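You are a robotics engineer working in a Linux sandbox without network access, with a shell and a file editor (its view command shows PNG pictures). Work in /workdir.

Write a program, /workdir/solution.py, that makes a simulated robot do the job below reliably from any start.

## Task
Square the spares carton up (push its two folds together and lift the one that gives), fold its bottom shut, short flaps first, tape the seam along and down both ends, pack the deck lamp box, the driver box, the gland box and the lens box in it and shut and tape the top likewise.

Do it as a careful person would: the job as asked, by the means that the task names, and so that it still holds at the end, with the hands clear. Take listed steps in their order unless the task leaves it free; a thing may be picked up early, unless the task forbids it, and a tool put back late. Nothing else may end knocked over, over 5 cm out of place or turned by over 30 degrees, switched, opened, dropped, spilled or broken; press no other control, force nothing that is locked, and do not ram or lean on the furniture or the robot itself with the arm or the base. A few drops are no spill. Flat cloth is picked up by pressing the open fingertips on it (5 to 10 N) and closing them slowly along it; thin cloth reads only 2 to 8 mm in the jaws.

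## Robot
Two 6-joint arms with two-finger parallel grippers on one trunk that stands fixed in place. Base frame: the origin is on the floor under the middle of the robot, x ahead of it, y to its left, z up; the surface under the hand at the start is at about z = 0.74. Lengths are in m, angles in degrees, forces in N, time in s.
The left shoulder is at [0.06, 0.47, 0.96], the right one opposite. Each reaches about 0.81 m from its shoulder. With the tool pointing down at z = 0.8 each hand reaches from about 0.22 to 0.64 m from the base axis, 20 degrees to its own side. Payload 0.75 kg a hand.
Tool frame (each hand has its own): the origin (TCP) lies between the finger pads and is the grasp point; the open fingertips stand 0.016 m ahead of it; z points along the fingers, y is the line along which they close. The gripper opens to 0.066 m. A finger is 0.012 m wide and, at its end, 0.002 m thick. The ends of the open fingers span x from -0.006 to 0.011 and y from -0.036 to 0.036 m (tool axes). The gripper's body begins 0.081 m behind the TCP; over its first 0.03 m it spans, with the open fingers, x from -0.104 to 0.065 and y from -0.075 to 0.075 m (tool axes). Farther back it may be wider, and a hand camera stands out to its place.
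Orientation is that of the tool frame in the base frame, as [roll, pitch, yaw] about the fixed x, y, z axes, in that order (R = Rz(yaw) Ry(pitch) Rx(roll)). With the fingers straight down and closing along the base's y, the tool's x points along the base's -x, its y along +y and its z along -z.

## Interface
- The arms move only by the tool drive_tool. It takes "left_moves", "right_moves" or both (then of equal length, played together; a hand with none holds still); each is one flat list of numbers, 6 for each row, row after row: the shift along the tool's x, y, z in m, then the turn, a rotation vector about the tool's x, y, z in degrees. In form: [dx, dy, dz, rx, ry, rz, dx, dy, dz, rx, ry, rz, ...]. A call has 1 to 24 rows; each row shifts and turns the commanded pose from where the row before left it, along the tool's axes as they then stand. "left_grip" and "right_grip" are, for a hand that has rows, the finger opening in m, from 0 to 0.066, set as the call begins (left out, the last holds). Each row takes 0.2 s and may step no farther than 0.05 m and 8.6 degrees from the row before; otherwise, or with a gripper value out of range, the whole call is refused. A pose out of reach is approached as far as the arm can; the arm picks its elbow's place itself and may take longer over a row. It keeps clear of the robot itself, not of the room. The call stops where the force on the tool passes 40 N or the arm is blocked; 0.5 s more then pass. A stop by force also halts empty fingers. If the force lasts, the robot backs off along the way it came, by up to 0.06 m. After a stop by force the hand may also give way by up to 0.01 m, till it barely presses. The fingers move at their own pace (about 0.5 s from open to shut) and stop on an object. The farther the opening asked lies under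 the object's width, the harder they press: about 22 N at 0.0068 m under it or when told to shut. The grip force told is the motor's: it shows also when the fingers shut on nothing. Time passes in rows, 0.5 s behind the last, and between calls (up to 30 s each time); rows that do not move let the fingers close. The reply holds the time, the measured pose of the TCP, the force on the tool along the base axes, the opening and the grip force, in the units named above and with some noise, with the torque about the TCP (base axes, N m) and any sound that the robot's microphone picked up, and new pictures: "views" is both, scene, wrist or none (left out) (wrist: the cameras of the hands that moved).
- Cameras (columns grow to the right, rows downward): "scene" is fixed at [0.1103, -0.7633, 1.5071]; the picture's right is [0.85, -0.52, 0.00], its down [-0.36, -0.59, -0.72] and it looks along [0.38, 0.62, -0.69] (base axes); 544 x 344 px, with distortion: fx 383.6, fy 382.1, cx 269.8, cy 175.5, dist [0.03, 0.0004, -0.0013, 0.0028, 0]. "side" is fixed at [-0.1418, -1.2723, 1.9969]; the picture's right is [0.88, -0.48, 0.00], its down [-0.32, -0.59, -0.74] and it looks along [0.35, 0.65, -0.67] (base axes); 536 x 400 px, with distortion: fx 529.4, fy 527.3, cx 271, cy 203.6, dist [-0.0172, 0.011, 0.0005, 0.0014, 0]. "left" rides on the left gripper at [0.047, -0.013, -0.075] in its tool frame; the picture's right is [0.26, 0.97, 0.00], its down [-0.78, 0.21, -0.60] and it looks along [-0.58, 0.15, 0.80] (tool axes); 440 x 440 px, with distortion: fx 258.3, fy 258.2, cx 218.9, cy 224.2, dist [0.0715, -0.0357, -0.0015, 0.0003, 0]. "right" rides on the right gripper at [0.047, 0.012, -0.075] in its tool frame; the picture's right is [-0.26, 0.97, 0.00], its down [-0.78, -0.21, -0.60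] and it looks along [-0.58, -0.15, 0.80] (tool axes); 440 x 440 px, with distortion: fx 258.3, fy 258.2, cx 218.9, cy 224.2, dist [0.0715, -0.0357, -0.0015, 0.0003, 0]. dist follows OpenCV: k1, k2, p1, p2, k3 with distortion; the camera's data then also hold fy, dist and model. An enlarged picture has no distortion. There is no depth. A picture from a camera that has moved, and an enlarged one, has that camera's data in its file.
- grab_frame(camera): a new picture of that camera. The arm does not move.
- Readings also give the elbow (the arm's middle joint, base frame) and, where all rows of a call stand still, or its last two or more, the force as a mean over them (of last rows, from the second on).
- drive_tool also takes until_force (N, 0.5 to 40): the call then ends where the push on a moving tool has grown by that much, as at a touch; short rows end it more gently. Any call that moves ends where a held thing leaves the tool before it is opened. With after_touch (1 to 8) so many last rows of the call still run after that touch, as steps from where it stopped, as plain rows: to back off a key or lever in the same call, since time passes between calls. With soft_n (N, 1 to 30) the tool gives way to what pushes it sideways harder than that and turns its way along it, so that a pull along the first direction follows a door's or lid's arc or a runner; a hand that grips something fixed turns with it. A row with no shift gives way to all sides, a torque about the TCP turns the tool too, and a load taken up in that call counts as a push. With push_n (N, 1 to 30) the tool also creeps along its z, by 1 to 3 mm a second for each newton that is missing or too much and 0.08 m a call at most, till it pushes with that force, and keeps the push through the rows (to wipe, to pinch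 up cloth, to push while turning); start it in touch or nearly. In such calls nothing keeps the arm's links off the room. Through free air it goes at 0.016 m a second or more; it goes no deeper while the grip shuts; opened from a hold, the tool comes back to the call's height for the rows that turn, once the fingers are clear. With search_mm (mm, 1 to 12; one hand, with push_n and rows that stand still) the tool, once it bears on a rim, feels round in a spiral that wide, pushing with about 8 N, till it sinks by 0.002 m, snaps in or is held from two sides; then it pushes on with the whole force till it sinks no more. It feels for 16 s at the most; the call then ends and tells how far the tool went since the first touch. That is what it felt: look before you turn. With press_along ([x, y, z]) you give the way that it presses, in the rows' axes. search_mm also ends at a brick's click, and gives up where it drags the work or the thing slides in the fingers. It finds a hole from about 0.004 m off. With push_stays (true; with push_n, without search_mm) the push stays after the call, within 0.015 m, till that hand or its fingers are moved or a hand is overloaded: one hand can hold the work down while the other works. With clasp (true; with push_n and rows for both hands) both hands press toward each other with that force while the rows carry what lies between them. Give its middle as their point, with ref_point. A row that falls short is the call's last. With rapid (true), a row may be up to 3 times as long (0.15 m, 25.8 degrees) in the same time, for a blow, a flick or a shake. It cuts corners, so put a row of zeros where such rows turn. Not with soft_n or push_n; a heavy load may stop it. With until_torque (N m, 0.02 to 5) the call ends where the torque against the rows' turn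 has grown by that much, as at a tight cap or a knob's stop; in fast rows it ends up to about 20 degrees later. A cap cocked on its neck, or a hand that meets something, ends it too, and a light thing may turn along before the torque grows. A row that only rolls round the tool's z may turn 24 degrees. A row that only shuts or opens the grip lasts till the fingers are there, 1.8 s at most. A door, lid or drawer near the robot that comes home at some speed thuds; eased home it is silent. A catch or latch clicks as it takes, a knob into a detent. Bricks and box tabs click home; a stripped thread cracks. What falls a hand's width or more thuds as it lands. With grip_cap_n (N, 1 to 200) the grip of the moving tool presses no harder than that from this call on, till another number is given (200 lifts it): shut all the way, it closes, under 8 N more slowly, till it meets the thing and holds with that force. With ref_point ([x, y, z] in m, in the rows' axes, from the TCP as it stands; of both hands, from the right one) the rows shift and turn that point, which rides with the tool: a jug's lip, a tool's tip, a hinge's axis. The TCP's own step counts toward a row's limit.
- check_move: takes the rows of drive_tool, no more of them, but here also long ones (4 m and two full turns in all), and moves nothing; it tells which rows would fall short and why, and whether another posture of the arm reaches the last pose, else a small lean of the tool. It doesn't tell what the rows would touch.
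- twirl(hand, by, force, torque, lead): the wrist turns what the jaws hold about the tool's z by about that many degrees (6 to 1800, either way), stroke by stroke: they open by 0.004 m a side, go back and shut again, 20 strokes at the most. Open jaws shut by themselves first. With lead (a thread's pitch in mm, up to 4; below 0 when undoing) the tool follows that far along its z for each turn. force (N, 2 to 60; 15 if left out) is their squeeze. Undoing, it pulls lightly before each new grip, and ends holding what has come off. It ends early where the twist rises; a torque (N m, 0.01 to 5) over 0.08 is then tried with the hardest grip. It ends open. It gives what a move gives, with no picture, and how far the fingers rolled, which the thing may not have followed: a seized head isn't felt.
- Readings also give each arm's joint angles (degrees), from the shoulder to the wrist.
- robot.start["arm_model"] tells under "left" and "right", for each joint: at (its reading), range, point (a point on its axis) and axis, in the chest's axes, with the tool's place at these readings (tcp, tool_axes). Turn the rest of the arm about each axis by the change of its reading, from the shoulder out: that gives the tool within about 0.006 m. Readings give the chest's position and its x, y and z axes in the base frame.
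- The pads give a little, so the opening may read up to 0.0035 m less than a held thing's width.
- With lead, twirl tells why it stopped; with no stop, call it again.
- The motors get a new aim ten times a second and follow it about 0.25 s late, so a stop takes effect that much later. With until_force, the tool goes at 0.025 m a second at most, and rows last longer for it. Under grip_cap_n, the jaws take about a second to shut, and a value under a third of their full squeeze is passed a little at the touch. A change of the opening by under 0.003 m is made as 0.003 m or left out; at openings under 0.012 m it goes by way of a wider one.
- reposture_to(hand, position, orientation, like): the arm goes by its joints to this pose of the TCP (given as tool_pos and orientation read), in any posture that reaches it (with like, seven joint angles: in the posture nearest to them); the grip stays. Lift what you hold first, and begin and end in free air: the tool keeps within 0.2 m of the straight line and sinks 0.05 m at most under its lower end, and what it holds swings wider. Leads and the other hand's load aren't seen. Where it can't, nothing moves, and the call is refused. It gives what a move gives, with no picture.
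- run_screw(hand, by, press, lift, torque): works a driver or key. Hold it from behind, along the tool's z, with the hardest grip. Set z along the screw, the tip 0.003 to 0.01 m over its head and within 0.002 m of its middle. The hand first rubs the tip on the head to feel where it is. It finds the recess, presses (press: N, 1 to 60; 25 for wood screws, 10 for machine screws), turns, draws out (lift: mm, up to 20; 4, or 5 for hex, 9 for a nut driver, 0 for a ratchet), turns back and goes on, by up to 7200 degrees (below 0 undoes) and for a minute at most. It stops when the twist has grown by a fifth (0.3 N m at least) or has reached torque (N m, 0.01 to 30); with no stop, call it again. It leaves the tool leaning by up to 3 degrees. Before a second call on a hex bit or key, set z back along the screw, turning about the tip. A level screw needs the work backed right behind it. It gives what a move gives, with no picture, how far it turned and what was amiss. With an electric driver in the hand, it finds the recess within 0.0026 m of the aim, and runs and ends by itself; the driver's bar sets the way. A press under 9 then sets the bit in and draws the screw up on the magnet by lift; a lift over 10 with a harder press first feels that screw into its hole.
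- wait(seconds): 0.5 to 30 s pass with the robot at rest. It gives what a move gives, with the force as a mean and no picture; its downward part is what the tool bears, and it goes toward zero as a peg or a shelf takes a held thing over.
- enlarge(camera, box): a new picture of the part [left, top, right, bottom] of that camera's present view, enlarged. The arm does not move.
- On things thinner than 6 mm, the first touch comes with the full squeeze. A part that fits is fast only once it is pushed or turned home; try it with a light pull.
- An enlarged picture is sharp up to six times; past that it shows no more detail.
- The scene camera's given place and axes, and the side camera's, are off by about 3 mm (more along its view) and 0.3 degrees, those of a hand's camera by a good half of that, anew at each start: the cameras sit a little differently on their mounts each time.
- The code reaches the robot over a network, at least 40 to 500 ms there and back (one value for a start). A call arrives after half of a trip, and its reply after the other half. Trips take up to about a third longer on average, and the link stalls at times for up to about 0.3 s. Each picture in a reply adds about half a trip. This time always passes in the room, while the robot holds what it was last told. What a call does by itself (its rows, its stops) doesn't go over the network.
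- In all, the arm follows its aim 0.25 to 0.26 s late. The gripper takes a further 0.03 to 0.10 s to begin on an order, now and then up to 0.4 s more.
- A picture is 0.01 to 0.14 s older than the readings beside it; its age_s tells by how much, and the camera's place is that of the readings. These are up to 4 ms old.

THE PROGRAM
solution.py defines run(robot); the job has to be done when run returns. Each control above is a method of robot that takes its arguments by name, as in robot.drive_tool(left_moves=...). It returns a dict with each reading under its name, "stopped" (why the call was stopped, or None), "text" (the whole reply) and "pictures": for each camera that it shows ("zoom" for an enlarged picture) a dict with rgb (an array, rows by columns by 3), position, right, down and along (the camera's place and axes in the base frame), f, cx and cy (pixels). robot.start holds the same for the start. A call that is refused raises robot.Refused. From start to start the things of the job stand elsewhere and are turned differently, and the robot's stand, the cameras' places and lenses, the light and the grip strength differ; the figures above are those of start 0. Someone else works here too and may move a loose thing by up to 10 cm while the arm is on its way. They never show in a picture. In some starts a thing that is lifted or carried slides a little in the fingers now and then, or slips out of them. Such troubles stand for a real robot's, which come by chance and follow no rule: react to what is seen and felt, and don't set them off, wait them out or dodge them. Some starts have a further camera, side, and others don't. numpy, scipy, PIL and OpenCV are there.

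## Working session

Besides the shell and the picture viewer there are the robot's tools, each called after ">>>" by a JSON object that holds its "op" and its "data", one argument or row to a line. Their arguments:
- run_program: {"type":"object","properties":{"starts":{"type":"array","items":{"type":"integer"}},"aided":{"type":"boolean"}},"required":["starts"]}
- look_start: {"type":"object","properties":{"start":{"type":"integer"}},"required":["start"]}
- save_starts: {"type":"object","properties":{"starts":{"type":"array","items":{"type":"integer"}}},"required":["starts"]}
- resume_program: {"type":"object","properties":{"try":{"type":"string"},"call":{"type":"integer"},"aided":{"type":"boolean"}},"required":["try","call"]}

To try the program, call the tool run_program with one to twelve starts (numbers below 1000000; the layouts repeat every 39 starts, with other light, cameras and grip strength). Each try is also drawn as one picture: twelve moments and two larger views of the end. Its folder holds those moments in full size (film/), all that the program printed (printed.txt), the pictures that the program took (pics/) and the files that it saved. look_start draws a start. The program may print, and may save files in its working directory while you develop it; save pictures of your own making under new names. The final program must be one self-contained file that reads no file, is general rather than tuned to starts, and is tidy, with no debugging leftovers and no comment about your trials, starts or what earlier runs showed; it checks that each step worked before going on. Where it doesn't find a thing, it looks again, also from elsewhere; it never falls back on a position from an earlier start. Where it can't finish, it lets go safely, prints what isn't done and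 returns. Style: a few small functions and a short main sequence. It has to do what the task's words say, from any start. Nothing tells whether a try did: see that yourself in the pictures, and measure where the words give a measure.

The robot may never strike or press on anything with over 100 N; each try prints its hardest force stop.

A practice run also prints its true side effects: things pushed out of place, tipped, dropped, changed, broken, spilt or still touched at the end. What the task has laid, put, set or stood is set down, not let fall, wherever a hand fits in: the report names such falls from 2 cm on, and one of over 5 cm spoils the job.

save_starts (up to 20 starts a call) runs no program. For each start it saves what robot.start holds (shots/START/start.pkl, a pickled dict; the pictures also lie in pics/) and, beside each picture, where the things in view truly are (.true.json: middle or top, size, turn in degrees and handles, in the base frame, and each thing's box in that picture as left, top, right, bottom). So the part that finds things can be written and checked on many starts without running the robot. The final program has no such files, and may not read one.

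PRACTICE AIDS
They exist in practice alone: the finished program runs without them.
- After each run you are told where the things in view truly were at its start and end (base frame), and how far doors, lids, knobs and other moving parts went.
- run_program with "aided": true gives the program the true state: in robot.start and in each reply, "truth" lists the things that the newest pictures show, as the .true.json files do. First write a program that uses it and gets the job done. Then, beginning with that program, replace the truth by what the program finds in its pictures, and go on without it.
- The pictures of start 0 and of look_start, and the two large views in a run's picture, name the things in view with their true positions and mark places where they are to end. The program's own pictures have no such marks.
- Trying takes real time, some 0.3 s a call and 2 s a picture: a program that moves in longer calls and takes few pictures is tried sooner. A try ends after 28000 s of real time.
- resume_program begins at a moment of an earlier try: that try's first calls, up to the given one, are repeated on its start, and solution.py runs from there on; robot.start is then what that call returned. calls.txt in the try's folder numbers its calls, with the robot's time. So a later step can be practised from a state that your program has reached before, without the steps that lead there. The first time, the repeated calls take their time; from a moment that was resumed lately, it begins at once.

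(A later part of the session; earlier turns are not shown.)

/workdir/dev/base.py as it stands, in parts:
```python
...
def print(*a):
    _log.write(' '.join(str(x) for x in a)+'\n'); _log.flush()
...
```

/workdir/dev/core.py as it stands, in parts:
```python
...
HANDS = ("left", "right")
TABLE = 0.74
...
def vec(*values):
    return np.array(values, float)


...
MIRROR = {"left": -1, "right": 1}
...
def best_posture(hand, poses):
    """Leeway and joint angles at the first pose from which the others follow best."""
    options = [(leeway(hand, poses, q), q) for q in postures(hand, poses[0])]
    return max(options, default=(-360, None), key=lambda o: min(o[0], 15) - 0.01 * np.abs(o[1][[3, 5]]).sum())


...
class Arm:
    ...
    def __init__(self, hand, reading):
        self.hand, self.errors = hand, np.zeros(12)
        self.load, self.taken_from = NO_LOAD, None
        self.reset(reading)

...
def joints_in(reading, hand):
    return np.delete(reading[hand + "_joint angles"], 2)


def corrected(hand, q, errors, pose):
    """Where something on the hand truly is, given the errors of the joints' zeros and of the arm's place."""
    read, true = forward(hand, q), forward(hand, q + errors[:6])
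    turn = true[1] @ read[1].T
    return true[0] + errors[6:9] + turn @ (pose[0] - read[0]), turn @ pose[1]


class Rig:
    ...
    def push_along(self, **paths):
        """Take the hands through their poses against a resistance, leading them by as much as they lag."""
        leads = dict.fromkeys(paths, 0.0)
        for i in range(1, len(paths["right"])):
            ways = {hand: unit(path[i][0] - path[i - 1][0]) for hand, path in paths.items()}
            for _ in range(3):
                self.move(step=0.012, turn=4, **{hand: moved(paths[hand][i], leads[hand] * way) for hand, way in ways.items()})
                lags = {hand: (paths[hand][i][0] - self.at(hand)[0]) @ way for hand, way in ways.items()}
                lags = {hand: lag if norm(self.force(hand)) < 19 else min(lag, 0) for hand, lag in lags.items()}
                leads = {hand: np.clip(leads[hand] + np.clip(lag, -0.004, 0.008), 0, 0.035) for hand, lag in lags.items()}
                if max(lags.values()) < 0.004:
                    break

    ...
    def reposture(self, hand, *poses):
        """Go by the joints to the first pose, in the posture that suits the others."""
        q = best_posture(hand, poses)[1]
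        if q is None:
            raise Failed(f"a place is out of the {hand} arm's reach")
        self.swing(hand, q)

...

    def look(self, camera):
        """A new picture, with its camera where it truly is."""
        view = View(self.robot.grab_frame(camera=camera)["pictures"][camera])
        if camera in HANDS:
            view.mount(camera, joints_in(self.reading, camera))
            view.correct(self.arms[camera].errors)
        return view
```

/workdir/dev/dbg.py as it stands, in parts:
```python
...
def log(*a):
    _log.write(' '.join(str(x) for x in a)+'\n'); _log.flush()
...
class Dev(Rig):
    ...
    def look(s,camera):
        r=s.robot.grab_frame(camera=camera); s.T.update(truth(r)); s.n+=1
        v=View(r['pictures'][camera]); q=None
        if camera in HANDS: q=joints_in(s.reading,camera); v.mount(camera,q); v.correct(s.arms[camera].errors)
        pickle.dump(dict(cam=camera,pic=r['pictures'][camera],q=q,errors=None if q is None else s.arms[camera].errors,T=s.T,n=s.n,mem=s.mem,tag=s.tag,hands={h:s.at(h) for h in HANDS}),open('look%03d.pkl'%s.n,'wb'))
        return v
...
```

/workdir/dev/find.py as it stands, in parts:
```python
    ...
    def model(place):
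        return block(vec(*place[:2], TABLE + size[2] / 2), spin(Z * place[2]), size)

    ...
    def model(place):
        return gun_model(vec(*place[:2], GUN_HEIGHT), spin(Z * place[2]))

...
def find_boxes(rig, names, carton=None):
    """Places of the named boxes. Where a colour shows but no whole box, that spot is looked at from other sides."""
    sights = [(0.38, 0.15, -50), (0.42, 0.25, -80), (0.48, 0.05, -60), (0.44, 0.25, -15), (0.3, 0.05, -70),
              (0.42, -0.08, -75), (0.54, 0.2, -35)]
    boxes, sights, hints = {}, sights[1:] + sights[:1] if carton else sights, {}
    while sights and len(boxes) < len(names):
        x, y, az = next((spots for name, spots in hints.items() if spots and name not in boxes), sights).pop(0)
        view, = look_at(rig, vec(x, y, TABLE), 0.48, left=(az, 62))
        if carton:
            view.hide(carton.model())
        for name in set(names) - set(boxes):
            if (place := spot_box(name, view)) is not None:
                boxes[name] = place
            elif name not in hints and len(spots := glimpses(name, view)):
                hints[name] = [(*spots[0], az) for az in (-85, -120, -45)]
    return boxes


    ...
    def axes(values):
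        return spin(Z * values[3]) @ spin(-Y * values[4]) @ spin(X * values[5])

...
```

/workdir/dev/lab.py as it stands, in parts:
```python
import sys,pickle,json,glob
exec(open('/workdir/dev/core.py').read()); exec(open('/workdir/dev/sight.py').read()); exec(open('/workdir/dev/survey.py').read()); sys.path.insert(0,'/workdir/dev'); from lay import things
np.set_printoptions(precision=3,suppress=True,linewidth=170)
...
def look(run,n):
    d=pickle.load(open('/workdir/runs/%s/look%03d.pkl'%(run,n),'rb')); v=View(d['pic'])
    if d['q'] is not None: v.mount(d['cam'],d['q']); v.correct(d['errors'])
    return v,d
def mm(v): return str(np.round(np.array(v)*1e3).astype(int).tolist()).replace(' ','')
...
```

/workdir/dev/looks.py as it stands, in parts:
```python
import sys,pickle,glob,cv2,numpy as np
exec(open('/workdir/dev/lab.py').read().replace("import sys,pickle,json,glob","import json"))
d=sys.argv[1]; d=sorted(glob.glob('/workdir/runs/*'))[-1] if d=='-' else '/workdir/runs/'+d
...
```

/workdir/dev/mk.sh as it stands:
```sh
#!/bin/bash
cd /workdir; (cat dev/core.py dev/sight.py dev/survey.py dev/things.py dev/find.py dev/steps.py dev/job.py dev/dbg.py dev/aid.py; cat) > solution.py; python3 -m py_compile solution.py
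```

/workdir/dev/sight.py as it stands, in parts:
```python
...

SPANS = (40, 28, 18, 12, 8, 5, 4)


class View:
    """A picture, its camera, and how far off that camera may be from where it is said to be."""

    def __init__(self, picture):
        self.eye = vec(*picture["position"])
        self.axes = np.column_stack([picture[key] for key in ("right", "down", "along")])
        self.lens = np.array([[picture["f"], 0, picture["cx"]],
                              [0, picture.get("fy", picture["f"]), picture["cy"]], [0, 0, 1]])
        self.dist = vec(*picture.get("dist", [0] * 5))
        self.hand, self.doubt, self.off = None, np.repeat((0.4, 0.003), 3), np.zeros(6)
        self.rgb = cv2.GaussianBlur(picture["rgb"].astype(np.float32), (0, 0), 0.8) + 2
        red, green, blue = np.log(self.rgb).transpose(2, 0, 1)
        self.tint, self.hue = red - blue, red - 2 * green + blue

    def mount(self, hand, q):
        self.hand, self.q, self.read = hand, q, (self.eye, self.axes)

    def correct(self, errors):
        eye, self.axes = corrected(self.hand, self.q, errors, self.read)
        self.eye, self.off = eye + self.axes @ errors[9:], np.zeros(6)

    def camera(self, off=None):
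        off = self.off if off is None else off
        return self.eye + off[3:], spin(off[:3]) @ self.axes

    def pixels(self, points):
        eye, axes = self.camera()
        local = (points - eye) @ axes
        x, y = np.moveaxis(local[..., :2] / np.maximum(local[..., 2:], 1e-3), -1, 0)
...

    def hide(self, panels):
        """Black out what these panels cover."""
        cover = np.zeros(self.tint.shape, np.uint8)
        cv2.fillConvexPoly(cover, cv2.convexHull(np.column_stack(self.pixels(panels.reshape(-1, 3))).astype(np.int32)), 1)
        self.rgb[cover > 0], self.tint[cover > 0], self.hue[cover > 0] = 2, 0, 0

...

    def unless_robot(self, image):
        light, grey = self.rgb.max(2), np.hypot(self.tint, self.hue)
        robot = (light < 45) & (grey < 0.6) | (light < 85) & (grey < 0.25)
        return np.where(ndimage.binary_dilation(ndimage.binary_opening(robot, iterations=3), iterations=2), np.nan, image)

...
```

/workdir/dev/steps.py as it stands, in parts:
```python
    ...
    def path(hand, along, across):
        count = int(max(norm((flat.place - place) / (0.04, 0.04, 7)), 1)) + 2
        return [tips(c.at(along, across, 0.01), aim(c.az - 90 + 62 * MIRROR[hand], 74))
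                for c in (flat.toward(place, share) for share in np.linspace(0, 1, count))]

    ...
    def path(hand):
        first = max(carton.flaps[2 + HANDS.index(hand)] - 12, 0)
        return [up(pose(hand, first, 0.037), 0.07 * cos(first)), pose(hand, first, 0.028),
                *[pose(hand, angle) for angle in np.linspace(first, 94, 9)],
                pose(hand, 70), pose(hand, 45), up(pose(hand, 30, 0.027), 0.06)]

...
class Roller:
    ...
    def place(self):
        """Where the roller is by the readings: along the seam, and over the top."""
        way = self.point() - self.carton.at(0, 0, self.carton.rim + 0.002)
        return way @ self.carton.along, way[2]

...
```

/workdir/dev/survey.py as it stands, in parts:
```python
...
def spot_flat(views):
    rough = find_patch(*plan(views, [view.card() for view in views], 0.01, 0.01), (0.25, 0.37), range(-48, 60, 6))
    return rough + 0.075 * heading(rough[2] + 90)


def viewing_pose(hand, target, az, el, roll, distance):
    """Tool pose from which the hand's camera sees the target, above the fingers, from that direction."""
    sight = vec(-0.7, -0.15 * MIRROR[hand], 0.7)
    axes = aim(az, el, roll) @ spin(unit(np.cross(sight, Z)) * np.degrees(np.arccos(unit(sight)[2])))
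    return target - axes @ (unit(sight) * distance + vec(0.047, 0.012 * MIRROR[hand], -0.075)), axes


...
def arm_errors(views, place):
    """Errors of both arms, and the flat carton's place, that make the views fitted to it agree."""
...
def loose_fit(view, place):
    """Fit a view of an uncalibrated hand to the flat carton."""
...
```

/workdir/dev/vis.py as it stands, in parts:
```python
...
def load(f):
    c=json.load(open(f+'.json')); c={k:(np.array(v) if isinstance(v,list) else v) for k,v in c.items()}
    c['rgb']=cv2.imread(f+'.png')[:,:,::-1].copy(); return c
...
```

```bash
cd /workdir; for f in core sight survey things find steps job; do cp dev/$f.py dev/${f}_082.py; done; python3 - <<'E'
p='dev/sight.py'; s=open(p).read()
a=s.index("SPANS = "); b=s.index("    def camera(self")
s=s[:a]+'''SPANS = (40, 28, 18, 12, 8, 5, 4)
# The open fingers as the right camera sees them, at unit distance, and their usual colour (logarithms).
FINGERS = ([(0.325, -0.315, 1), (0.95, -0.285, 1), (0.95, 0.92, 1), (0.33, -0.205, 1)],
           [(-0.335, -0.15, 1), (-0.29, -0.07, 1), (-0.505, 0.95, 1), (-0.95, 0.95, 1), (-0.95, 0.19, 1)])
FINGER_COLOUR = vec(0.045, 0, -0.04)


class View:
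    """A hand camera's picture, balanced by the grey fingers, and how far off that camera may be from its place."""

    def __init__(self, picture, hand, q):
        self.eye = vec(*picture["position"])
        self.axes = np.column_stack([picture[key] for key in ("right", "down", "along")])
        self.lens = np.array([[picture["f"], 0, picture["cx"]],
                              [0, picture.get("fy", picture["f"]), picture["cy"]], [0, 0, 1]])
        self.dist = vec(*picture.get("dist", [0] * 5))
        self.hand, self.q, self.read = hand, q, (self.eye, self.axes)
        self.doubt, self.off = np.repeat((0.4, 0.003), 3), np.zeros(6)
        self.rgb = cv2.GaussianBlur(picture["rgb"].astype(np.float32), (0, 0), 0.8) + 2
        fingers = np.any([self.covered(self.eye + np.multiply(corners, (MIRROR[hand], 1, 1)) @ self.axes.T) for corners in FINGERS], 0)
        grey = self.rgb[fingers]
        self.rgb *= np.exp(FINGER_COLOUR - np.median(np.log(grey / grey[:, 1:2]), 0))
        red, green, blue = np.log(self.rgb).transpose(2, 0, 1)
        self.tint, self.hue = red - blue, red - 2 * green + blue
        self.hide(fingers)

    def correct(self, errors):
        eye, self.axes = corrected(self.hand, self.q, errors, self.read)
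        self.eye, self.off = eye + self.axes @ errors[9:], np.zeros(6)

'''+s[b:]
a=s.index("    def hide(self"); b=s.index("    def unless_robot")
s=s[:a]+'''    def covered(self, corners):
        """The pixels that a convex thing covers."""
        hull = cv2.convexHull(np.column_stack(self.pixels(corners.reshape(-1, 3))).astype(np.int32))
        return cv2.fillConvexPoly(np.zeros(self.rgb.shape[:2], np.uint8), hull, 1) > 0

    def hide(self, pixels):
        self.rgb[pixels], self.tint[pixels], self.hue[pixels] = 2, 0, 0

    def card(self):
        """1 on card or tape, 0 on other things, NaN on the dark robot."""
        return self.unless_robot(np.clip((self.tint - 0.35) / 0.2, 0, 1) * (np.abs(self.hue + 0.1) < 0.3))

'''+s[b:]
open(p,'w').write(s)
p='dev/find.py'; s=open(p).read()
s=s.replace("view.hide(carton.model())","view.hide(view.covered(carton.model()))")
open(p,'w').write(s)
p='dev/core.py'; s=open(p).read()
a=s.index("    def look(self")
s=s[:a]+'''    def look(self, hand):
        """A new picture by the open hand, with its camera where it truly is."""
        view = View(self.robot.grab_frame(camera=hand)["pictures"][hand], hand, joints_in(self.reading, hand))
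        view.correct(self.arms[hand].errors)
        return view
'''
open(p,'w').write(s)
p='dev/dbg.py'; s=open(p).read()
s=s.replace("""v=View(r['pictures'][camera]); q=None
        if camera in HANDS: q=joints_in(s.reading,camera); v.mount(camera,q); v.correct(s.arms[camera].errors)""","""v=q=None
        if camera in HANDS: q=joints_in(s.reading,camera); v=View(r['pictures'][camera],camera,q); v.correct(s.arms[camera].errors)""")
open(p,'w').write(s)
p='dev/lab.py'; s=open(p).read()
s=s.replace("""; v=View(d['pic'])
    if d['q'] is not None: v.mount(d['cam'],d['q']); v.correct(d['errors'])""","""; v=None
    if d['q'] is not None: v=View(d['pic'],d['cam'],d['q']); v.correct(d['errors'])""")
open(p,'w').write(s)
E
cat > /tmp/k5.py <<'E'
exec(open('/workdir/dev/lab.py').read())
for run in sys.argv[1:]:
    R={h:[] for h in HANDS}
    for f in sorted(glob.glob('/workdir/runs/%s/look*.pkl'%run)):
        v,d=look(run,int(f[-7:-4]))
        if v is None: continue
        raw=cv2.GaussianBlur(d['pic']['rgb'].astype(np.float32),(0,0),0.8)+2; g=np.log(v.rgb[20,220]/raw[20,220])
        R[v.hand].append((g[0]-g[2],g[0]-2*g[1]+g[2],d['n']))
    for h in HANDS:
        A=np.array(R[h]); m=np.median(A,0); i=np.argsort(-np.abs(A[:,0]-m[0]))[:4]
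        print(run,h,m[:2],A.std(0)[:2],[(int(A[k,2]),round(A[k,0]-m[0],2)) for k in i],np.abs(A[:,1]-m[1]).max().round(2))
E
python3 /tmp/k5.py 082_start134 082_start146 082_start139 082_start129 | sed 's/np.float64//g'
```

```text
082_start134 left [0.007 0.028] [0.026 0.006] [(589, (-0.09)), (591, (-0.09)), (577, (-0.08)), (380, (-0.05))] 0.02
082_start134 right [-0.017  0.007] [0.018 0.007] [(515, (0.03)), (456, (0.03)), (13, (0.03)), (310, (0.03))] 0.02
082_start146 left [-0.044 -0.01 ] [0.027 0.005] [(428, (-0.09)), (426, (-0.09)), (416, (-0.08)), (414, (-0.07))] 0.02
082_start146 right [-0.029 -0.001] [0.02 0.01] [(13, (-0.07)), (393, (-0.04)), (186, (-0.04)), (456, (-0.04))] 0.03
082_start139 left [-0.005  0.004] [0.023 0.008] [(420, (-0.08)), (422, (-0.07)), (37, (-0.07)), (407, (-0.07))] 0.02
082_start139 right [-0.073 -0.001] [0.014 0.009] [(171, (-0.05)), (389, (-0.05)), (17, (-0.03)), (15, (0.01))] 0.02
082_start129 left [-0.103 -0.042] [0.016 0.007] [(82, (-0.03)), (24, (-0.03)), (26, (0.03)), (53, (-0.02))] 0.01
082_start129 right [-0.173 -0.049] [0.028 0.009] [(13, (-0.06)), (71, (-0.06)), (42, (-0.04)), (15, (0.04))] 0.01
```

```bash
cd /workdir; python3 - <<'E'
p='dev/sight.py'; s=open(p).read()
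s=s.replace("def __init__(self, picture, hand, q):","def __init__(self, picture, hand, q, casts):")
s=s.replace("""        grey = self.rgb[fingers]
        self.rgb *= np.exp(FINGER_COLOUR - np.median(np.log(grey / grey[:, 1:2]), 0))
""","""        casts.append(np.median(np.log(self.rgb[fingers] / self.rgb[fingers, 1:2]), 0))
        self.rgb *= np.exp(FINGER_COLOUR - np.median(casts, 0))
""")
s=s.replace('''"""A hand camera's picture, balanced by the grey fingers, and how far off that camera may be from its place."""''','''"""A hand camera's picture, and how far off that camera may be from where it is said to be.
    The colours are balanced by the cast that the grey fingers had in this and in all earlier pictures."""''')
open(p,'w').write(s)
p='dev/core.py'; s=open(p).read()
s=s.replace("""        view = View(self.robot.grab_frame(camera=hand)["pictures"][hand], hand, joints_in(self.reading, hand))
        view.correct(self.arms[hand].errors)""","""        picture, arm = self.robot.grab_frame(camera=hand)["pictures"][hand], self.arms[hand]
        view = View(picture, hand, joints_in(self.reading, hand), arm.casts)
        view.correct(arm.errors)""")
s=s.replace("self.hand, self.errors = hand, np.zeros(12)","self.hand, self.errors, self.casts = hand, np.zeros(12), []")
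open(p,'w').write(s)
p='dev/dbg.py'; s=open(p).read()
s=s.replace("v=View(r['pictures'][camera],camera,q)","v=View(r['pictures'][camera],camera,q,s.arms[camera].casts)")
open(p,'w').write(s)
p='dev/lab.py'; s=open(p).read()
s=s.replace("v=View(d['pic'],d['cam'],d['q'])","v=View(d['pic'],d['cam'],d['q'],casts(run,d['cam']))")
s+='''
_C={}
def casts(run,h):
    if (run,h) not in _C:
        c=_C[run,h]=[]
        for f in sorted(glob.glob('/workdir/runs/%s/look*.pkl'%run))[:16]:
            d=pickle.load(open(f,'rb'))
            if d['cam']==h: View(d['pic'],h,d['q'],c)
    return list(_C[run,h])
'''
open(p,'w').write(s)
p='dev/survey.py'; s=open(p).read()
s=s.replace("""    for _ in range(3):
        rig.reposture("right", viewing_pose("right", vec(0.38, -0.28, TABLE), 20, 66, 0, 0.47))
        views = [rig.look("right"), rig.look("scene")]
        place, views = spot_flat(views), []
""","""    for az, el in ((20, 66), (45, 60), (0, 60)):
        rig.reposture("right", viewing_pose("right", vec(0.38, -0.28, TABLE), az, el, 0, 0.47))
        place, views = spot_flat([rig.look("right")]), []
""")
open(p,'w').write(s)
E
cat > /tmp/k6.py <<'E'
exec(open('/workdir/dev/lab.py').read())
import os
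from multiprocessing import Pool
def one(run):
    fs=sorted(glob.glob('/workdir/runs/%s/look0*.pkl'%run))[:14]; vs=[look(run,int(f[-7:-4])) for f in fs]
    t=vs[-1][1]['T']['spares carton']; true=vec(*t['centre'][:2],t['yaw']+90); views=[v for v,_ in vs if v]
    place=spot_flat(views[:1]); e0=place-true; qs=[loose_fit(v,place) for v in views[1:13]]
    good=[v for v,q in zip(views[1:13],qs) if q>0.85]; *er,p,ag=arm_errors(good,place)
    return '%s rough %s %.0f q %s agree %s err %s %.1f'%(run[9:],mm(e0[:2]),e0[2],' '.join('%d'%(q*100) for q in sorted(qs)[:4]),[sum(v.hand==h for v in itertools.compress(good,ag)) for h in HANDS],mm((p-true)[:2]),(p-true)[2])
runs={}
for d in sorted(glob.glob('/workdir/runs/0[78]*')):
    if os.path.exists(d+'/look004.pkl') and os.path.exists(d+'/look030.pkl'): runs[d.split('start')[1]]=d.split('/')[-1]
for az,el in ((20, 66), (45, 60), (0, 60)): print(best_posture('right',[viewing_pose("right", vec(0.38, -0.28, TABLE), az, el, 0, 0.47)])[0])
with Pool(2) as P:
    for l in P.imap(one,runs.values()): print(l,flush=True)
E
OMP_NUM_THREADS=1 OPENBLAS_NUM_THREADS=1 python3 /tmp/k6.py
```

```text
16.530503448453345
20.005704477549358
32.64099545102037
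0 rough [-16,9] 4 q 94 96 96 97 agree [6, 6] err [5,-5] -0.2
13 rough [29,-1] -4 q 90 92 93 94 agree [6, 6] err [-1,-2] -0.8
26 rough [9,-8] 1 q 98 99 99 99 agree [6, 6] err [7,-1] -0.4
35 rough [-17,-5] -4 q 96 97 98 98 agree [6, 5] err [3,1] 1.1
5 rough [-3,-8] -1 q 96 97 97 98 agree [5, 6] err [6,-2] -1.0
7 rough [-10,19] 3 q 95 97 98 98 agree [6, 6] err [0,5] 0.2
17 rough [0,-23] 0 q 94 95 96 97 agree [5, 6] err [7,-1] 0.3
38 rough [5,-23] -5 q 98 98 98 98 agree [6, 6] err [0,-3] -1.0
14 rough [30,-9] -1 q 96 97 98 99 agree [6, 6] err [-1,1] -0.2
40 rough [5,-1] -3 q 97 97 98 98 agree [6, 6] err [1,-3] -1.2
41 rough [-34,51] 2 q 93 95 95 96 agree [6, 6] err [-2,2] -0.2
42 rough [7,11] 2 q 91 97 97 99 agree [6, 6] err [2,3] -0.1
44 rough [-6,-10] -7 q 96 97 97 98 agree [5, 6] err [7,-4] -1.5
45 rough [10,-30] 0 q 78 91 99 99 agree [6, 5] err [1,1] 0.4
47 rough [5,-33] 2 q 81 85 86 89 agree [5, 6] err [2,2] 1.0
48 rough [-13,10] 0 q 98 98 99 99 agree [6, 6] err [2,0] 0.5
1 rough [5,-2] -3 q 96 97 97 98 agree [6, 6] err [0,-5] -1.1
18 rough [8,14] -3 q 98 99 99 99 agree [5, 6] err [1,0] -1.3
20 rough [-10,2] 4 q 92 97 98 98 agree [6, 5] err [1,0] 0.4
121 rough [2,-18] 2 q 97 97 99 99 agree [6, 6] err [0,2] 0.5
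129 rough [-10,-40] 0 q 67 94 94 96 agree [6, 5] err [5,2] 0.8
134 rough [-10,-23] 0 q 96 96 97 97 agree [6, 6] err [6,0] 0.5
135 rough [8,14] -3 q 93 98 99 99 agree [5, 6] err [-2,0] -1.2
139 rough [-17,2] 1 q 93 96 98 98 agree [6, 5] err [3,0] 0.2
146 rough [1,0] 6 q 95 95 99 99 agree [6, 6] err [2,3] 0.4
151 rough [5,-28] -1 q 95 97 97 97 agree [6, 6] err [-1,-1] 0.1
153 rough [-1,14] 0 q 84 96 97 98 agree [5, 6] err [-2,3] 0.9
154 rough [-4,-9] -2 q 84 96 98 99 agree [5, 6] err [-1,-1] 0.8
155 rough [5,-23] -5 q 95 98 98 98 agree [6, 6] err [1,-2] -0.8
```

```bash
cd /workdir/dev; wc -l *.py; cat mk.sh; cat core.py
```

```text
   112 aid.py
    99 aid_072.py
   138 base.py
    22 body.py
   113 chk.py
   395 core.py
   377 core_074.py
   395 core_076.py
   396 core_078.py
   396 core_082.py
    88 dbg.py
   289 find.py
   202 find_074.py
   225 find_076.py
   245 find_078.py
   289 find_082.py
    25 fit.py
    12 grid.py
   163 job.py
   121 job_074.py
   140 job_076.py
   148 job_078.py
   163 job_082.py
    67 kin.py
    36 lab.py
    30 lay.py
     6 looks.py
    30 main.py
   442 old_steps.py
   169 sight.py
   165 sight_082.py
   497 steps.py
   343 steps_070.py
   397 steps_072.py
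   403 steps_074.py
   433 steps_076.py
   449 steps_078.py
   497 steps_082.py
   140 survey.py
   141 survey_082.py
    61 things.py
    61 things_078.py
    61 things_082.py
    22 vis.py
  9003 total
#!/bin/bash
cd /workdir; (cat dev/core.py dev/sight.py dev/survey.py dev/things.py dev/find.py dev/steps.py dev/job.py dev/dbg.py dev/aid.py; cat) > solution.py; python3 -m py_compile solution.py
import copy
import itertools
from contextlib import suppress
from functools import partial

import cv2
import numpy as np
from scipy import ndimage
from scipy.optimize import least_squares
from scipy.spatial.transform import Rotation

HANDS = ("left", "right")
TABLE = 0.74
OPEN = 0.066
TIP = 0.016


class Failed(Exception):
    """A step could not be done."""


# ---------------------------------------------------------------- geometry

def vec(*values):
    return np.array(values, float)


X, Y, Z = np.eye(3)


def sin(angle):
    return np.sin(np.radians(angle))


def cos(angle):
    return np.cos(np.radians(angle))


def wrap(angle, period=360):
    return (angle + period / 2) % period - period / 2


def norm(v):
    return float(np.linalg.norm(v))


def unit(v):
    return v / norm(v)


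def heading(angle):
    return vec(cos(angle), sin(angle), 0)


def azimuth(v):
    return float(np.degrees(np.arctan2(v[1], v[0])))


def spin(rotvec):
    """Rotation matrix of a rotation vector in degrees."""
    return cv2.Rodrigues(np.radians(np.asarray(rotvec, float)))[0]


def turn_of(matrix):
    return np.degrees(Rotation.from_matrix(matrix).as_rotvec())


def aim(az, el, roll=0):
    """Tool axes for fingers that point along azimuth az, el below the horizon."""
    return spin(Z * az) @ spin(Y * (90 + el)) @ spin(Z * roll)


def tips(point, axes):
    """Tool pose that has the middle of the fingertips at the point."""
    return point - TIP * axes[:, 2], axes


def moved(pose, shift):
    return pose[0] + shift, pose[1]


def up(pose, height):
    return moved(pose, Z * height)


def steps_between(a, b, step, turn):
    return int(max(norm(b[0] - a[0]) / step, norm(turn_of(a[1].T @ b[1])) / turn)) + 1


def blend(a, b, count):
    turn = turn_of(a[1].T @ b[1])
    return [(a[0] + (b[0] - a[0]) * i / count, a[1] @ spin(turn * i / count))
            for i in range(1, count + 1)]


# -------------------------------------------------------------- kinematics

SHOULDER = {"left": vec(0.06, 0.47, 0.96), "right": vec(0.06, -0.47, 0.96)}
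MIRROR = {"left": -1, "right": 1}
UPPER_ARM, FOREARM, HAND = vec(0.05955, 0, 0.3), 0.3, 0.1997
JOINT_LOW = vec(-175, -104, 2, -175, -105, -175)
JOINT_HIGH = vec(175, 70, 178, 175, 126, 175)
REACH, BODY_EDGE = 0.598, vec(0.18, 0.83)
HAND_CORNERS = np.array(list(itertools.product((-0.025, 0.045), (-0.062, 0.062), (-0.075, -0.05, -0.025))))
SAG = vec(0, 0.205, 0.12, 0.9, 0.4, 0.9)
PLAY = vec(0.17, 0.24, 0.14, 0.18, 0.27, 0.18)
PLAY_PER_LOAD = vec(0, 0.125, 0.07, 0, 0, 0)


def chain(hand, q):
    """Elbow, wrist and tool positions and the axes of forearm, wrist and tool."""
    side = MIRROR[hand]
    upper = spin(Z * side * q[0]) @ spin(Y * q[1])
    fore = upper @ spin(Y * q[2])
    rolled = fore @ spin(Z * side * q[3])
    tool = rolled @ spin(Y * q[4]) @ spin(Z * side * q[5])
    elbow = SHOULDER[hand] + upper @ UPPER_ARM
    wrist = elbow + fore[:, 2] * FOREARM
    return elbow, wrist, wrist + tool[:, 2] * HAND, fore, rolled, tool


def forward(hand, q):
    parts = chain(hand, q)
    return parts[2], parts[5]


def stretch(hand, pose):
    return norm(pose[0] - pose[1][:, 2] * HAND - SHOULDER[hand])


def postures(hand, pose):
    """The two sets of joint angles that reach a pose, or none."""
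    side, upper, span = MIRROR[hand], norm(UPPER_ARM), stretch(hand, pose)
    if not 0.15 < span < REACH:
        return []
    d = pose[0] - pose[1][:, 2] * HAND - SHOULDER[hand]
    crank = np.arctan2(UPPER_ARM[0], UPPER_ARM[2])
    lift = np.arccos((upper ** 2 + span ** 2 - FOREARM ** 2) / (2 * upper * span))
    bend = np.arccos((span ** 2 - upper ** 2 - FOREARM ** 2) / (2 * upper * FOREARM))
    q1, q2, q3 = np.degrees([np.arctan2(d[1], d[0]),
                             np.arctan2(np.hypot(d[0], d[1]), d[2]) - lift - crank, bend + crank])
    m = (spin(Z * q1) @ spin(Y * (q2 + q3))).T @ pose[1]
    q4, q5, q6 = np.degrees([np.arctan2(m[1, 2], m[0, 2]), np.arccos(np.clip(m[2, 2], -1, 1)),
                             np.arctan2(m[2, 1], -m[2, 0])])
    return [vec(side * q1, q2, q3, side * q4, q5, side * q6),
            vec(side * q1, q2, q3, side * wrap(q4 + 180), -q5, side * wrap(q6 + 180))]


def nearest_posture(hand, pose, last):
    options = [last + wrap(q - last) for q in postures(hand, pose)]
    return min(options, key=lambda q: np.abs(q - last).sum()) if options else None


def leeway(hand, poses, q):
    """Degrees that the joints keep from their ends, and from a flip, along the poses."""
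    least = min((q - JOINT_LOW).min(), (JOINT_HIGH - q).min())
    for a, b in zip(poses, poses[1:]):
        for pose in blend(a, b, steps_between(a, b, 0.02, 4)):
            last, q = q, nearest_posture(hand, pose, q)
            if q is None:
                return -360
            least = min(least, (q - JOINT_LOW).min(), (JOINT_HIGH - q).min(), 30 - np.abs(q - last).max())
    return least


def best_posture(hand, poses):
    """Leeway and joint angles at the first pose from which the others follow best."""
    options = [(leeway(hand, poses, q), q) for q in postures(hand, poses[0])]
    return max(options, default=(-360, None), key=lambda o: min(o[0], 15) - 0.01 * np.abs(o[1][[3, 5]]).sum())


def within_reach(hand, poses):
    """Whether the arm can follow the poses, with its hand clear of the robot's own front edge."""
    corners = np.concatenate([point + HAND_CORNERS @ axes.T for point, axes in poses])
    return (max(stretch(hand, pose) for pose in poses) < REACH - 0.008 and best_posture(hand, poses)[0] > 4
            and np.hypot(*np.maximum(corners[:, ::2] - BODY_EDGE, 0).T).min() > 0.02)


def gravity(hand, q, load):
    """Torque of the arm's weight and its load (kg, place in the tool) about each joint."""
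    elbow, wrist, point, fore, rolled, tool = chain(hand, q)
    side, root = MIRROR[hand], SHOULDER[hand]
    masses = [((root + elbow) / 2, 0.8, 2), ((elbow + wrist) / 2, 0.6, 3),
              (wrist + 0.075 * tool[:, 2], 0.9, 6), (point + tool @ load[1], load[0], 6)]
    axes = [(root, Z), (root, fore[:, 1]), (elbow, fore[:, 1]), (wrist, side * fore[:, 2]),
            (wrist, rolled[:, 1]), (wrist, side * tool[:, 2])]
    return vec(*[sum(9.81 * mass * (axis[1] * (at - on)[0] - axis[0] * (at - on)[1])
                     for at, mass, joints in masses if j < joints) for j, (on, axis) in enumerate(axes)])


# ------------------------------------------------------------------ motion

NO_LOAD = (0.0, vec(0, 0, 0))
HOME = {"left": (vec(0.33, 0.28, 1.0), aim(-40, 80)), "right": (vec(0.33, -0.36, 1.0), aim(20, 80))}


class Arm:
    """Where an arm is meant to be, and the command that gets it there despite sag and friction."""

    def __init__(self, hand, reading):
        self.hand, self.errors, self.casts = hand, np.zeros(12), []
        self.load, self.taken_from = NO_LOAD, None
        self.reset(reading)

    def reset(self, reading):
        """Start anew from the readings; the command is only a guess until the next move by the joints."""
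        self.q, self.way, self.sure = joints_in(reading, self.hand) + self.errors[:6], np.zeros(6), False
        self.sent = self.command(self.truly(reading), self.q)

    def truly(self, reading):
        return corrected(self.hand, joints_in(reading, self.hand), self.errors, pose_in(reading, self.hand))

    def command(self, pose, q=None):
        q = nearest_posture(self.hand, pose, self.q) if q is None else q
        if q is None:
            raise Failed(f"a place is out of the {self.hand} arm's reach")
        self.way = np.clip(self.way + (q - self.q) / 0.06, -1, 1)
        self.goal, self.q = pose, q
        torque = gravity(self.hand, q, self.load)
        lead = self.way * (PLAY + PLAY_PER_LOAD * np.abs(torque)) - SAG * torque
        return moved(forward(self.hand, q + lead - self.errors[:6]), -self.errors[6:9])

    def row_to(self, pose):
        point, axes = self.sent
        self.sent = pose
        return [float(v) for v in (*(axes.T @ (pose[0] - point)), *turn_of(axes.T @ pose[1]))]


def pose_in(reading, hand):
    return (vec(*reading[hand + "_tool_pos"]),
            Rotation.from_euler("xyz", reading[hand + "_orientation"], degrees=True).as_matrix())


def joints_in(reading, hand):
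    return np.delete(reading[hand + "_joint angles"], 2)


def corrected(hand, q, errors, pose):
    """Where something on the hand truly is, given the errors of the joints' zeros and of the arm's place."""
    read, true = forward(hand, q), forward(hand, q + errors[:6])
    turn = true[1] @ read[1].T
    return true[0] + errors[6:9] + turn @ (pose[0] - read[0]), turn @ pose[1]


class Rig:
    """Both arms, moved through poses in the base frame."""

    def __init__(self, robot):
        self.robot, self.reading, self.heard = robot, robot.start, ""
        self.arms = {hand: Arm(hand, robot.start) for hand in HANDS}

    def call(self, name, **arguments):
        self.reading = getattr(self.robot, name)(**arguments)
        self.heard += "".join(line for line in self.reading["text"].splitlines() if "heard" in line)
        return self.reading

    def goal(self, hand):
        return self.arms[hand].goal

    def at(self, hand):
        return self.arms[hand].truly(self.reading)

    def force(self, hand):
        return vec(*self.reading[hand + "_ft_force"])

    def width(self, hand):
        return self.reading[hand + "_width"]

    def holds(self, hand):
        return self.arms[hand].taken_from is not None and self.width(hand) > 0.015

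    def release(self, hand, width=OPEN):
        self.arms[hand].load, self.arms[hand].taken_from = NO_LOAD, None
        with suppress(Failed):
            self.grip(**{hand: width})

    def check(self, *hands):
        """Fail if the last call didn't run to its end; the hands then start anew from where they are."""
        if self.reading["stopped"] or "out of reach" in self.reading["text"]:
            for hand in HANDS if self.reading["stopped"] else hands:
                self.arms[hand].reset(self.reading)
            raise Failed(f"a move was cut short ({self.reading['stopped'] or 'out of reach'})")

    def rows_to(self, commands):
        count = max(steps_between(self.arms[hand].sent, pose, 0.049, 8.5) for hand, pose in commands.items())
        legs = {hand: blend(self.arms[hand].sent, pose, count) for hand, pose in commands.items()}
        return [{hand: self.arms[hand].row_to(leg[i]) for hand, leg in legs.items()} for i in range(count)]

    def play(self, rows, **extra):
        for i in range(0, len(rows), 24):
            self.call("drive_tool", **{hand + "_moves": [v for row in rows[i:i + 24] for v in row[hand]]
                                       for hand in rows[0]}, **extra)
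            self.check(*rows[0])

    def move(self, step=0.04, turn=7.5, rest=0, grips=None, squeeze=None, **paths):
        """Take the named hands through their poses together."""
        paths, rows = {hand: path if isinstance(path, list) else [path] for hand, path in paths.items()}, []
        for hand, path in paths.items():
            if leeway(hand, [self.goal(hand)] + path, self.arms[hand].q) == -360:
                raise Failed(f"a place is out of the {hand} arm's reach")
        for i in range(max(map(len, paths.values()))):
            ends = {hand: path[min(i, len(path) - 1)] for hand, path in paths.items()}
            count = max(steps_between(self.goal(hand), end, step, turn) for hand, end in ends.items())
            for poses in zip(*[blend(self.goal(hand), end, count) for hand, end in ends.items()]):
                rows += self.rows_to({hand: self.arms[hand].command(pose) for hand, pose in zip(ends, poses)})
        self.play(rows + [{hand: [0.0] * 6 for hand in paths}] * rest, **({"grip_cap_n": squeeze} if squeeze else {}),
                  **{hand + "_grip": width for hand, width in (grips or {}).items()})

    def shift(self, step=0.04, **shifts):
        self.move(step=step, **{hand: moved(self.goal(hand), by) for hand, by in shifts.items()})

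    def grip(self, squeeze=200, **widths):
        self.move(rest=2 if squeeze == 200 else 6, grips=widths, squeeze=squeeze, **{hand: self.goal(hand) for hand in widths})

    def settle(self, tolerance=0.002, **poses):
        """Take out what the readings still show between the hands and these poses."""
        for _ in range(2):
            errors = {hand: pose[0] - self.at(hand)[0] for hand, pose in poses.items()}
            errors = {hand: np.clip(e, (-0.015, -0.015, -0.003), 0.015) for hand, e in errors.items() if norm(e) > tolerance}
            if errors:
                self.shift(**errors)

    def strain(self, hand):
        """How hard the hand bears down, by its force or by how far it is held up; 1 is a firm touch."""
        return vec(self.force(hand)[2] / 8, (self.at(hand)[0][2] - self.goal(hand)[0][2]) / 0.005)

    def bear(self, **paths):
        """Take the hands through their poses, as much higher or lower as makes them bear on what is there."""
        self.move(step=0.012, **{hand: up(path[0], 0.009) for hand, path in paths.items()})
        lifts, free = dict.fromkeys(paths, 0.0065), {hand: self.strain(hand) for hand in paths}
        for poses in zip(*paths.values()):
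            while True:
                self.move(step=0.02, turn=4, **{hand: up(pose, lifts[hand]) for hand, pose in zip(paths, poses)})
                strains = {hand: (self.strain(hand) - free[hand]).max() for hand in paths}
                light = [hand for hand in paths if strains[hand] < 1 and lifts[hand] > -0.016]
                lifts = {hand: lift + (-0.0025 if hand in light else 0.0025 * (strains[hand] > 2.2)) for hand, lift in lifts.items()}
                if not light:
                    break

    def push_along(self, **paths):
        """Take the hands through their poses against a resistance, leading them by as much as they lag."""
        leads = dict.fromkeys(paths, 0.0)
        for i in range(1, len(paths["right"])):
            ways = {hand: unit(path[i][0] - path[i - 1][0]) for hand, path in paths.items()}
            for _ in range(3):
                self.move(step=0.012, turn=4, **{hand: moved(paths[hand][i], leads[hand] * way) for hand, way in ways.items()})
                lags = {hand: (paths[hand][i][0] - self.at(hand)[0]) @ way for hand, way in ways.items()}
                lags = {hand: lag if norm(self.force(hand)) < 19 else min(lag, 0) for hand, lag in lags.items()}
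                leads = {hand: np.clip(leads[hand] + np.clip(lag, -0.004, 0.008), 0, 0.035) for hand, lag in lags.items()}
                if max(lags.values()) < 0.004:
                    break

    def swing(self, hand, q):
        """Go by the joints to these angles; in halves where the way is too curved."""
        ahead = copy.copy(self.arms[hand])
        ahead.sent = ahead.command(forward(hand, q), q)
        angles = Rotation.from_matrix(ahead.sent[1]).as_euler("xyz", degrees=True)
        try:
            self.call("reposture_to", hand=hand, position=ahead.sent[0].tolist(),
                      orientation=angles.tolist(), like=np.insert(q, 2, 0).tolist())
        except self.robot.Refused:
            if np.abs(q - self.arms[hand].q).max() < 20:
                raise Failed(f"the {hand} arm can't get to a place") from None
            self.swing(hand, (q + self.arms[hand].q) / 2)
            return self.swing(hand, q)
        ahead.sure, self.arms[hand] = True, ahead
        self.check(hand)

    def reposture(self, hand, *poses):
        """Go by the joints to the first pose, in the posture that suits the others."""
        q = best_posture(hand, poses)[1]
        if q is None:
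            raise Failed(f"a place is out of the {hand} arm's reach")
        self.swing(hand, q)

    def travel(self, **paths):
        """Take the hands through free air to their first poses, ready to follow the others."""
        straight = {hand: path[0] for hand, path in paths.items() if self.arms[hand].sure
                    and leeway(hand, [self.goal(hand), *path], self.arms[hand].q) > min(8, best_posture(hand, path)[0] - 1)}
        for hand in paths:
            if hand not in straight:
                self.reposture(hand, *paths[hand])
        if straight:
            self.move(**straight)

    def go_home(self, *hands):
        for hand in hands:
            self.travel(**{hand: [HOME[hand]]})

    def look(self, hand):
        """A new picture by the open hand, with its camera where it truly is."""
        picture, arm = self.robot.grab_frame(camera=hand)["pictures"][hand], self.arms[hand]
        view = View(picture, hand, joints_in(self.reading, hand), arm.casts)
        view.correct(arm.errors)
        return view
```

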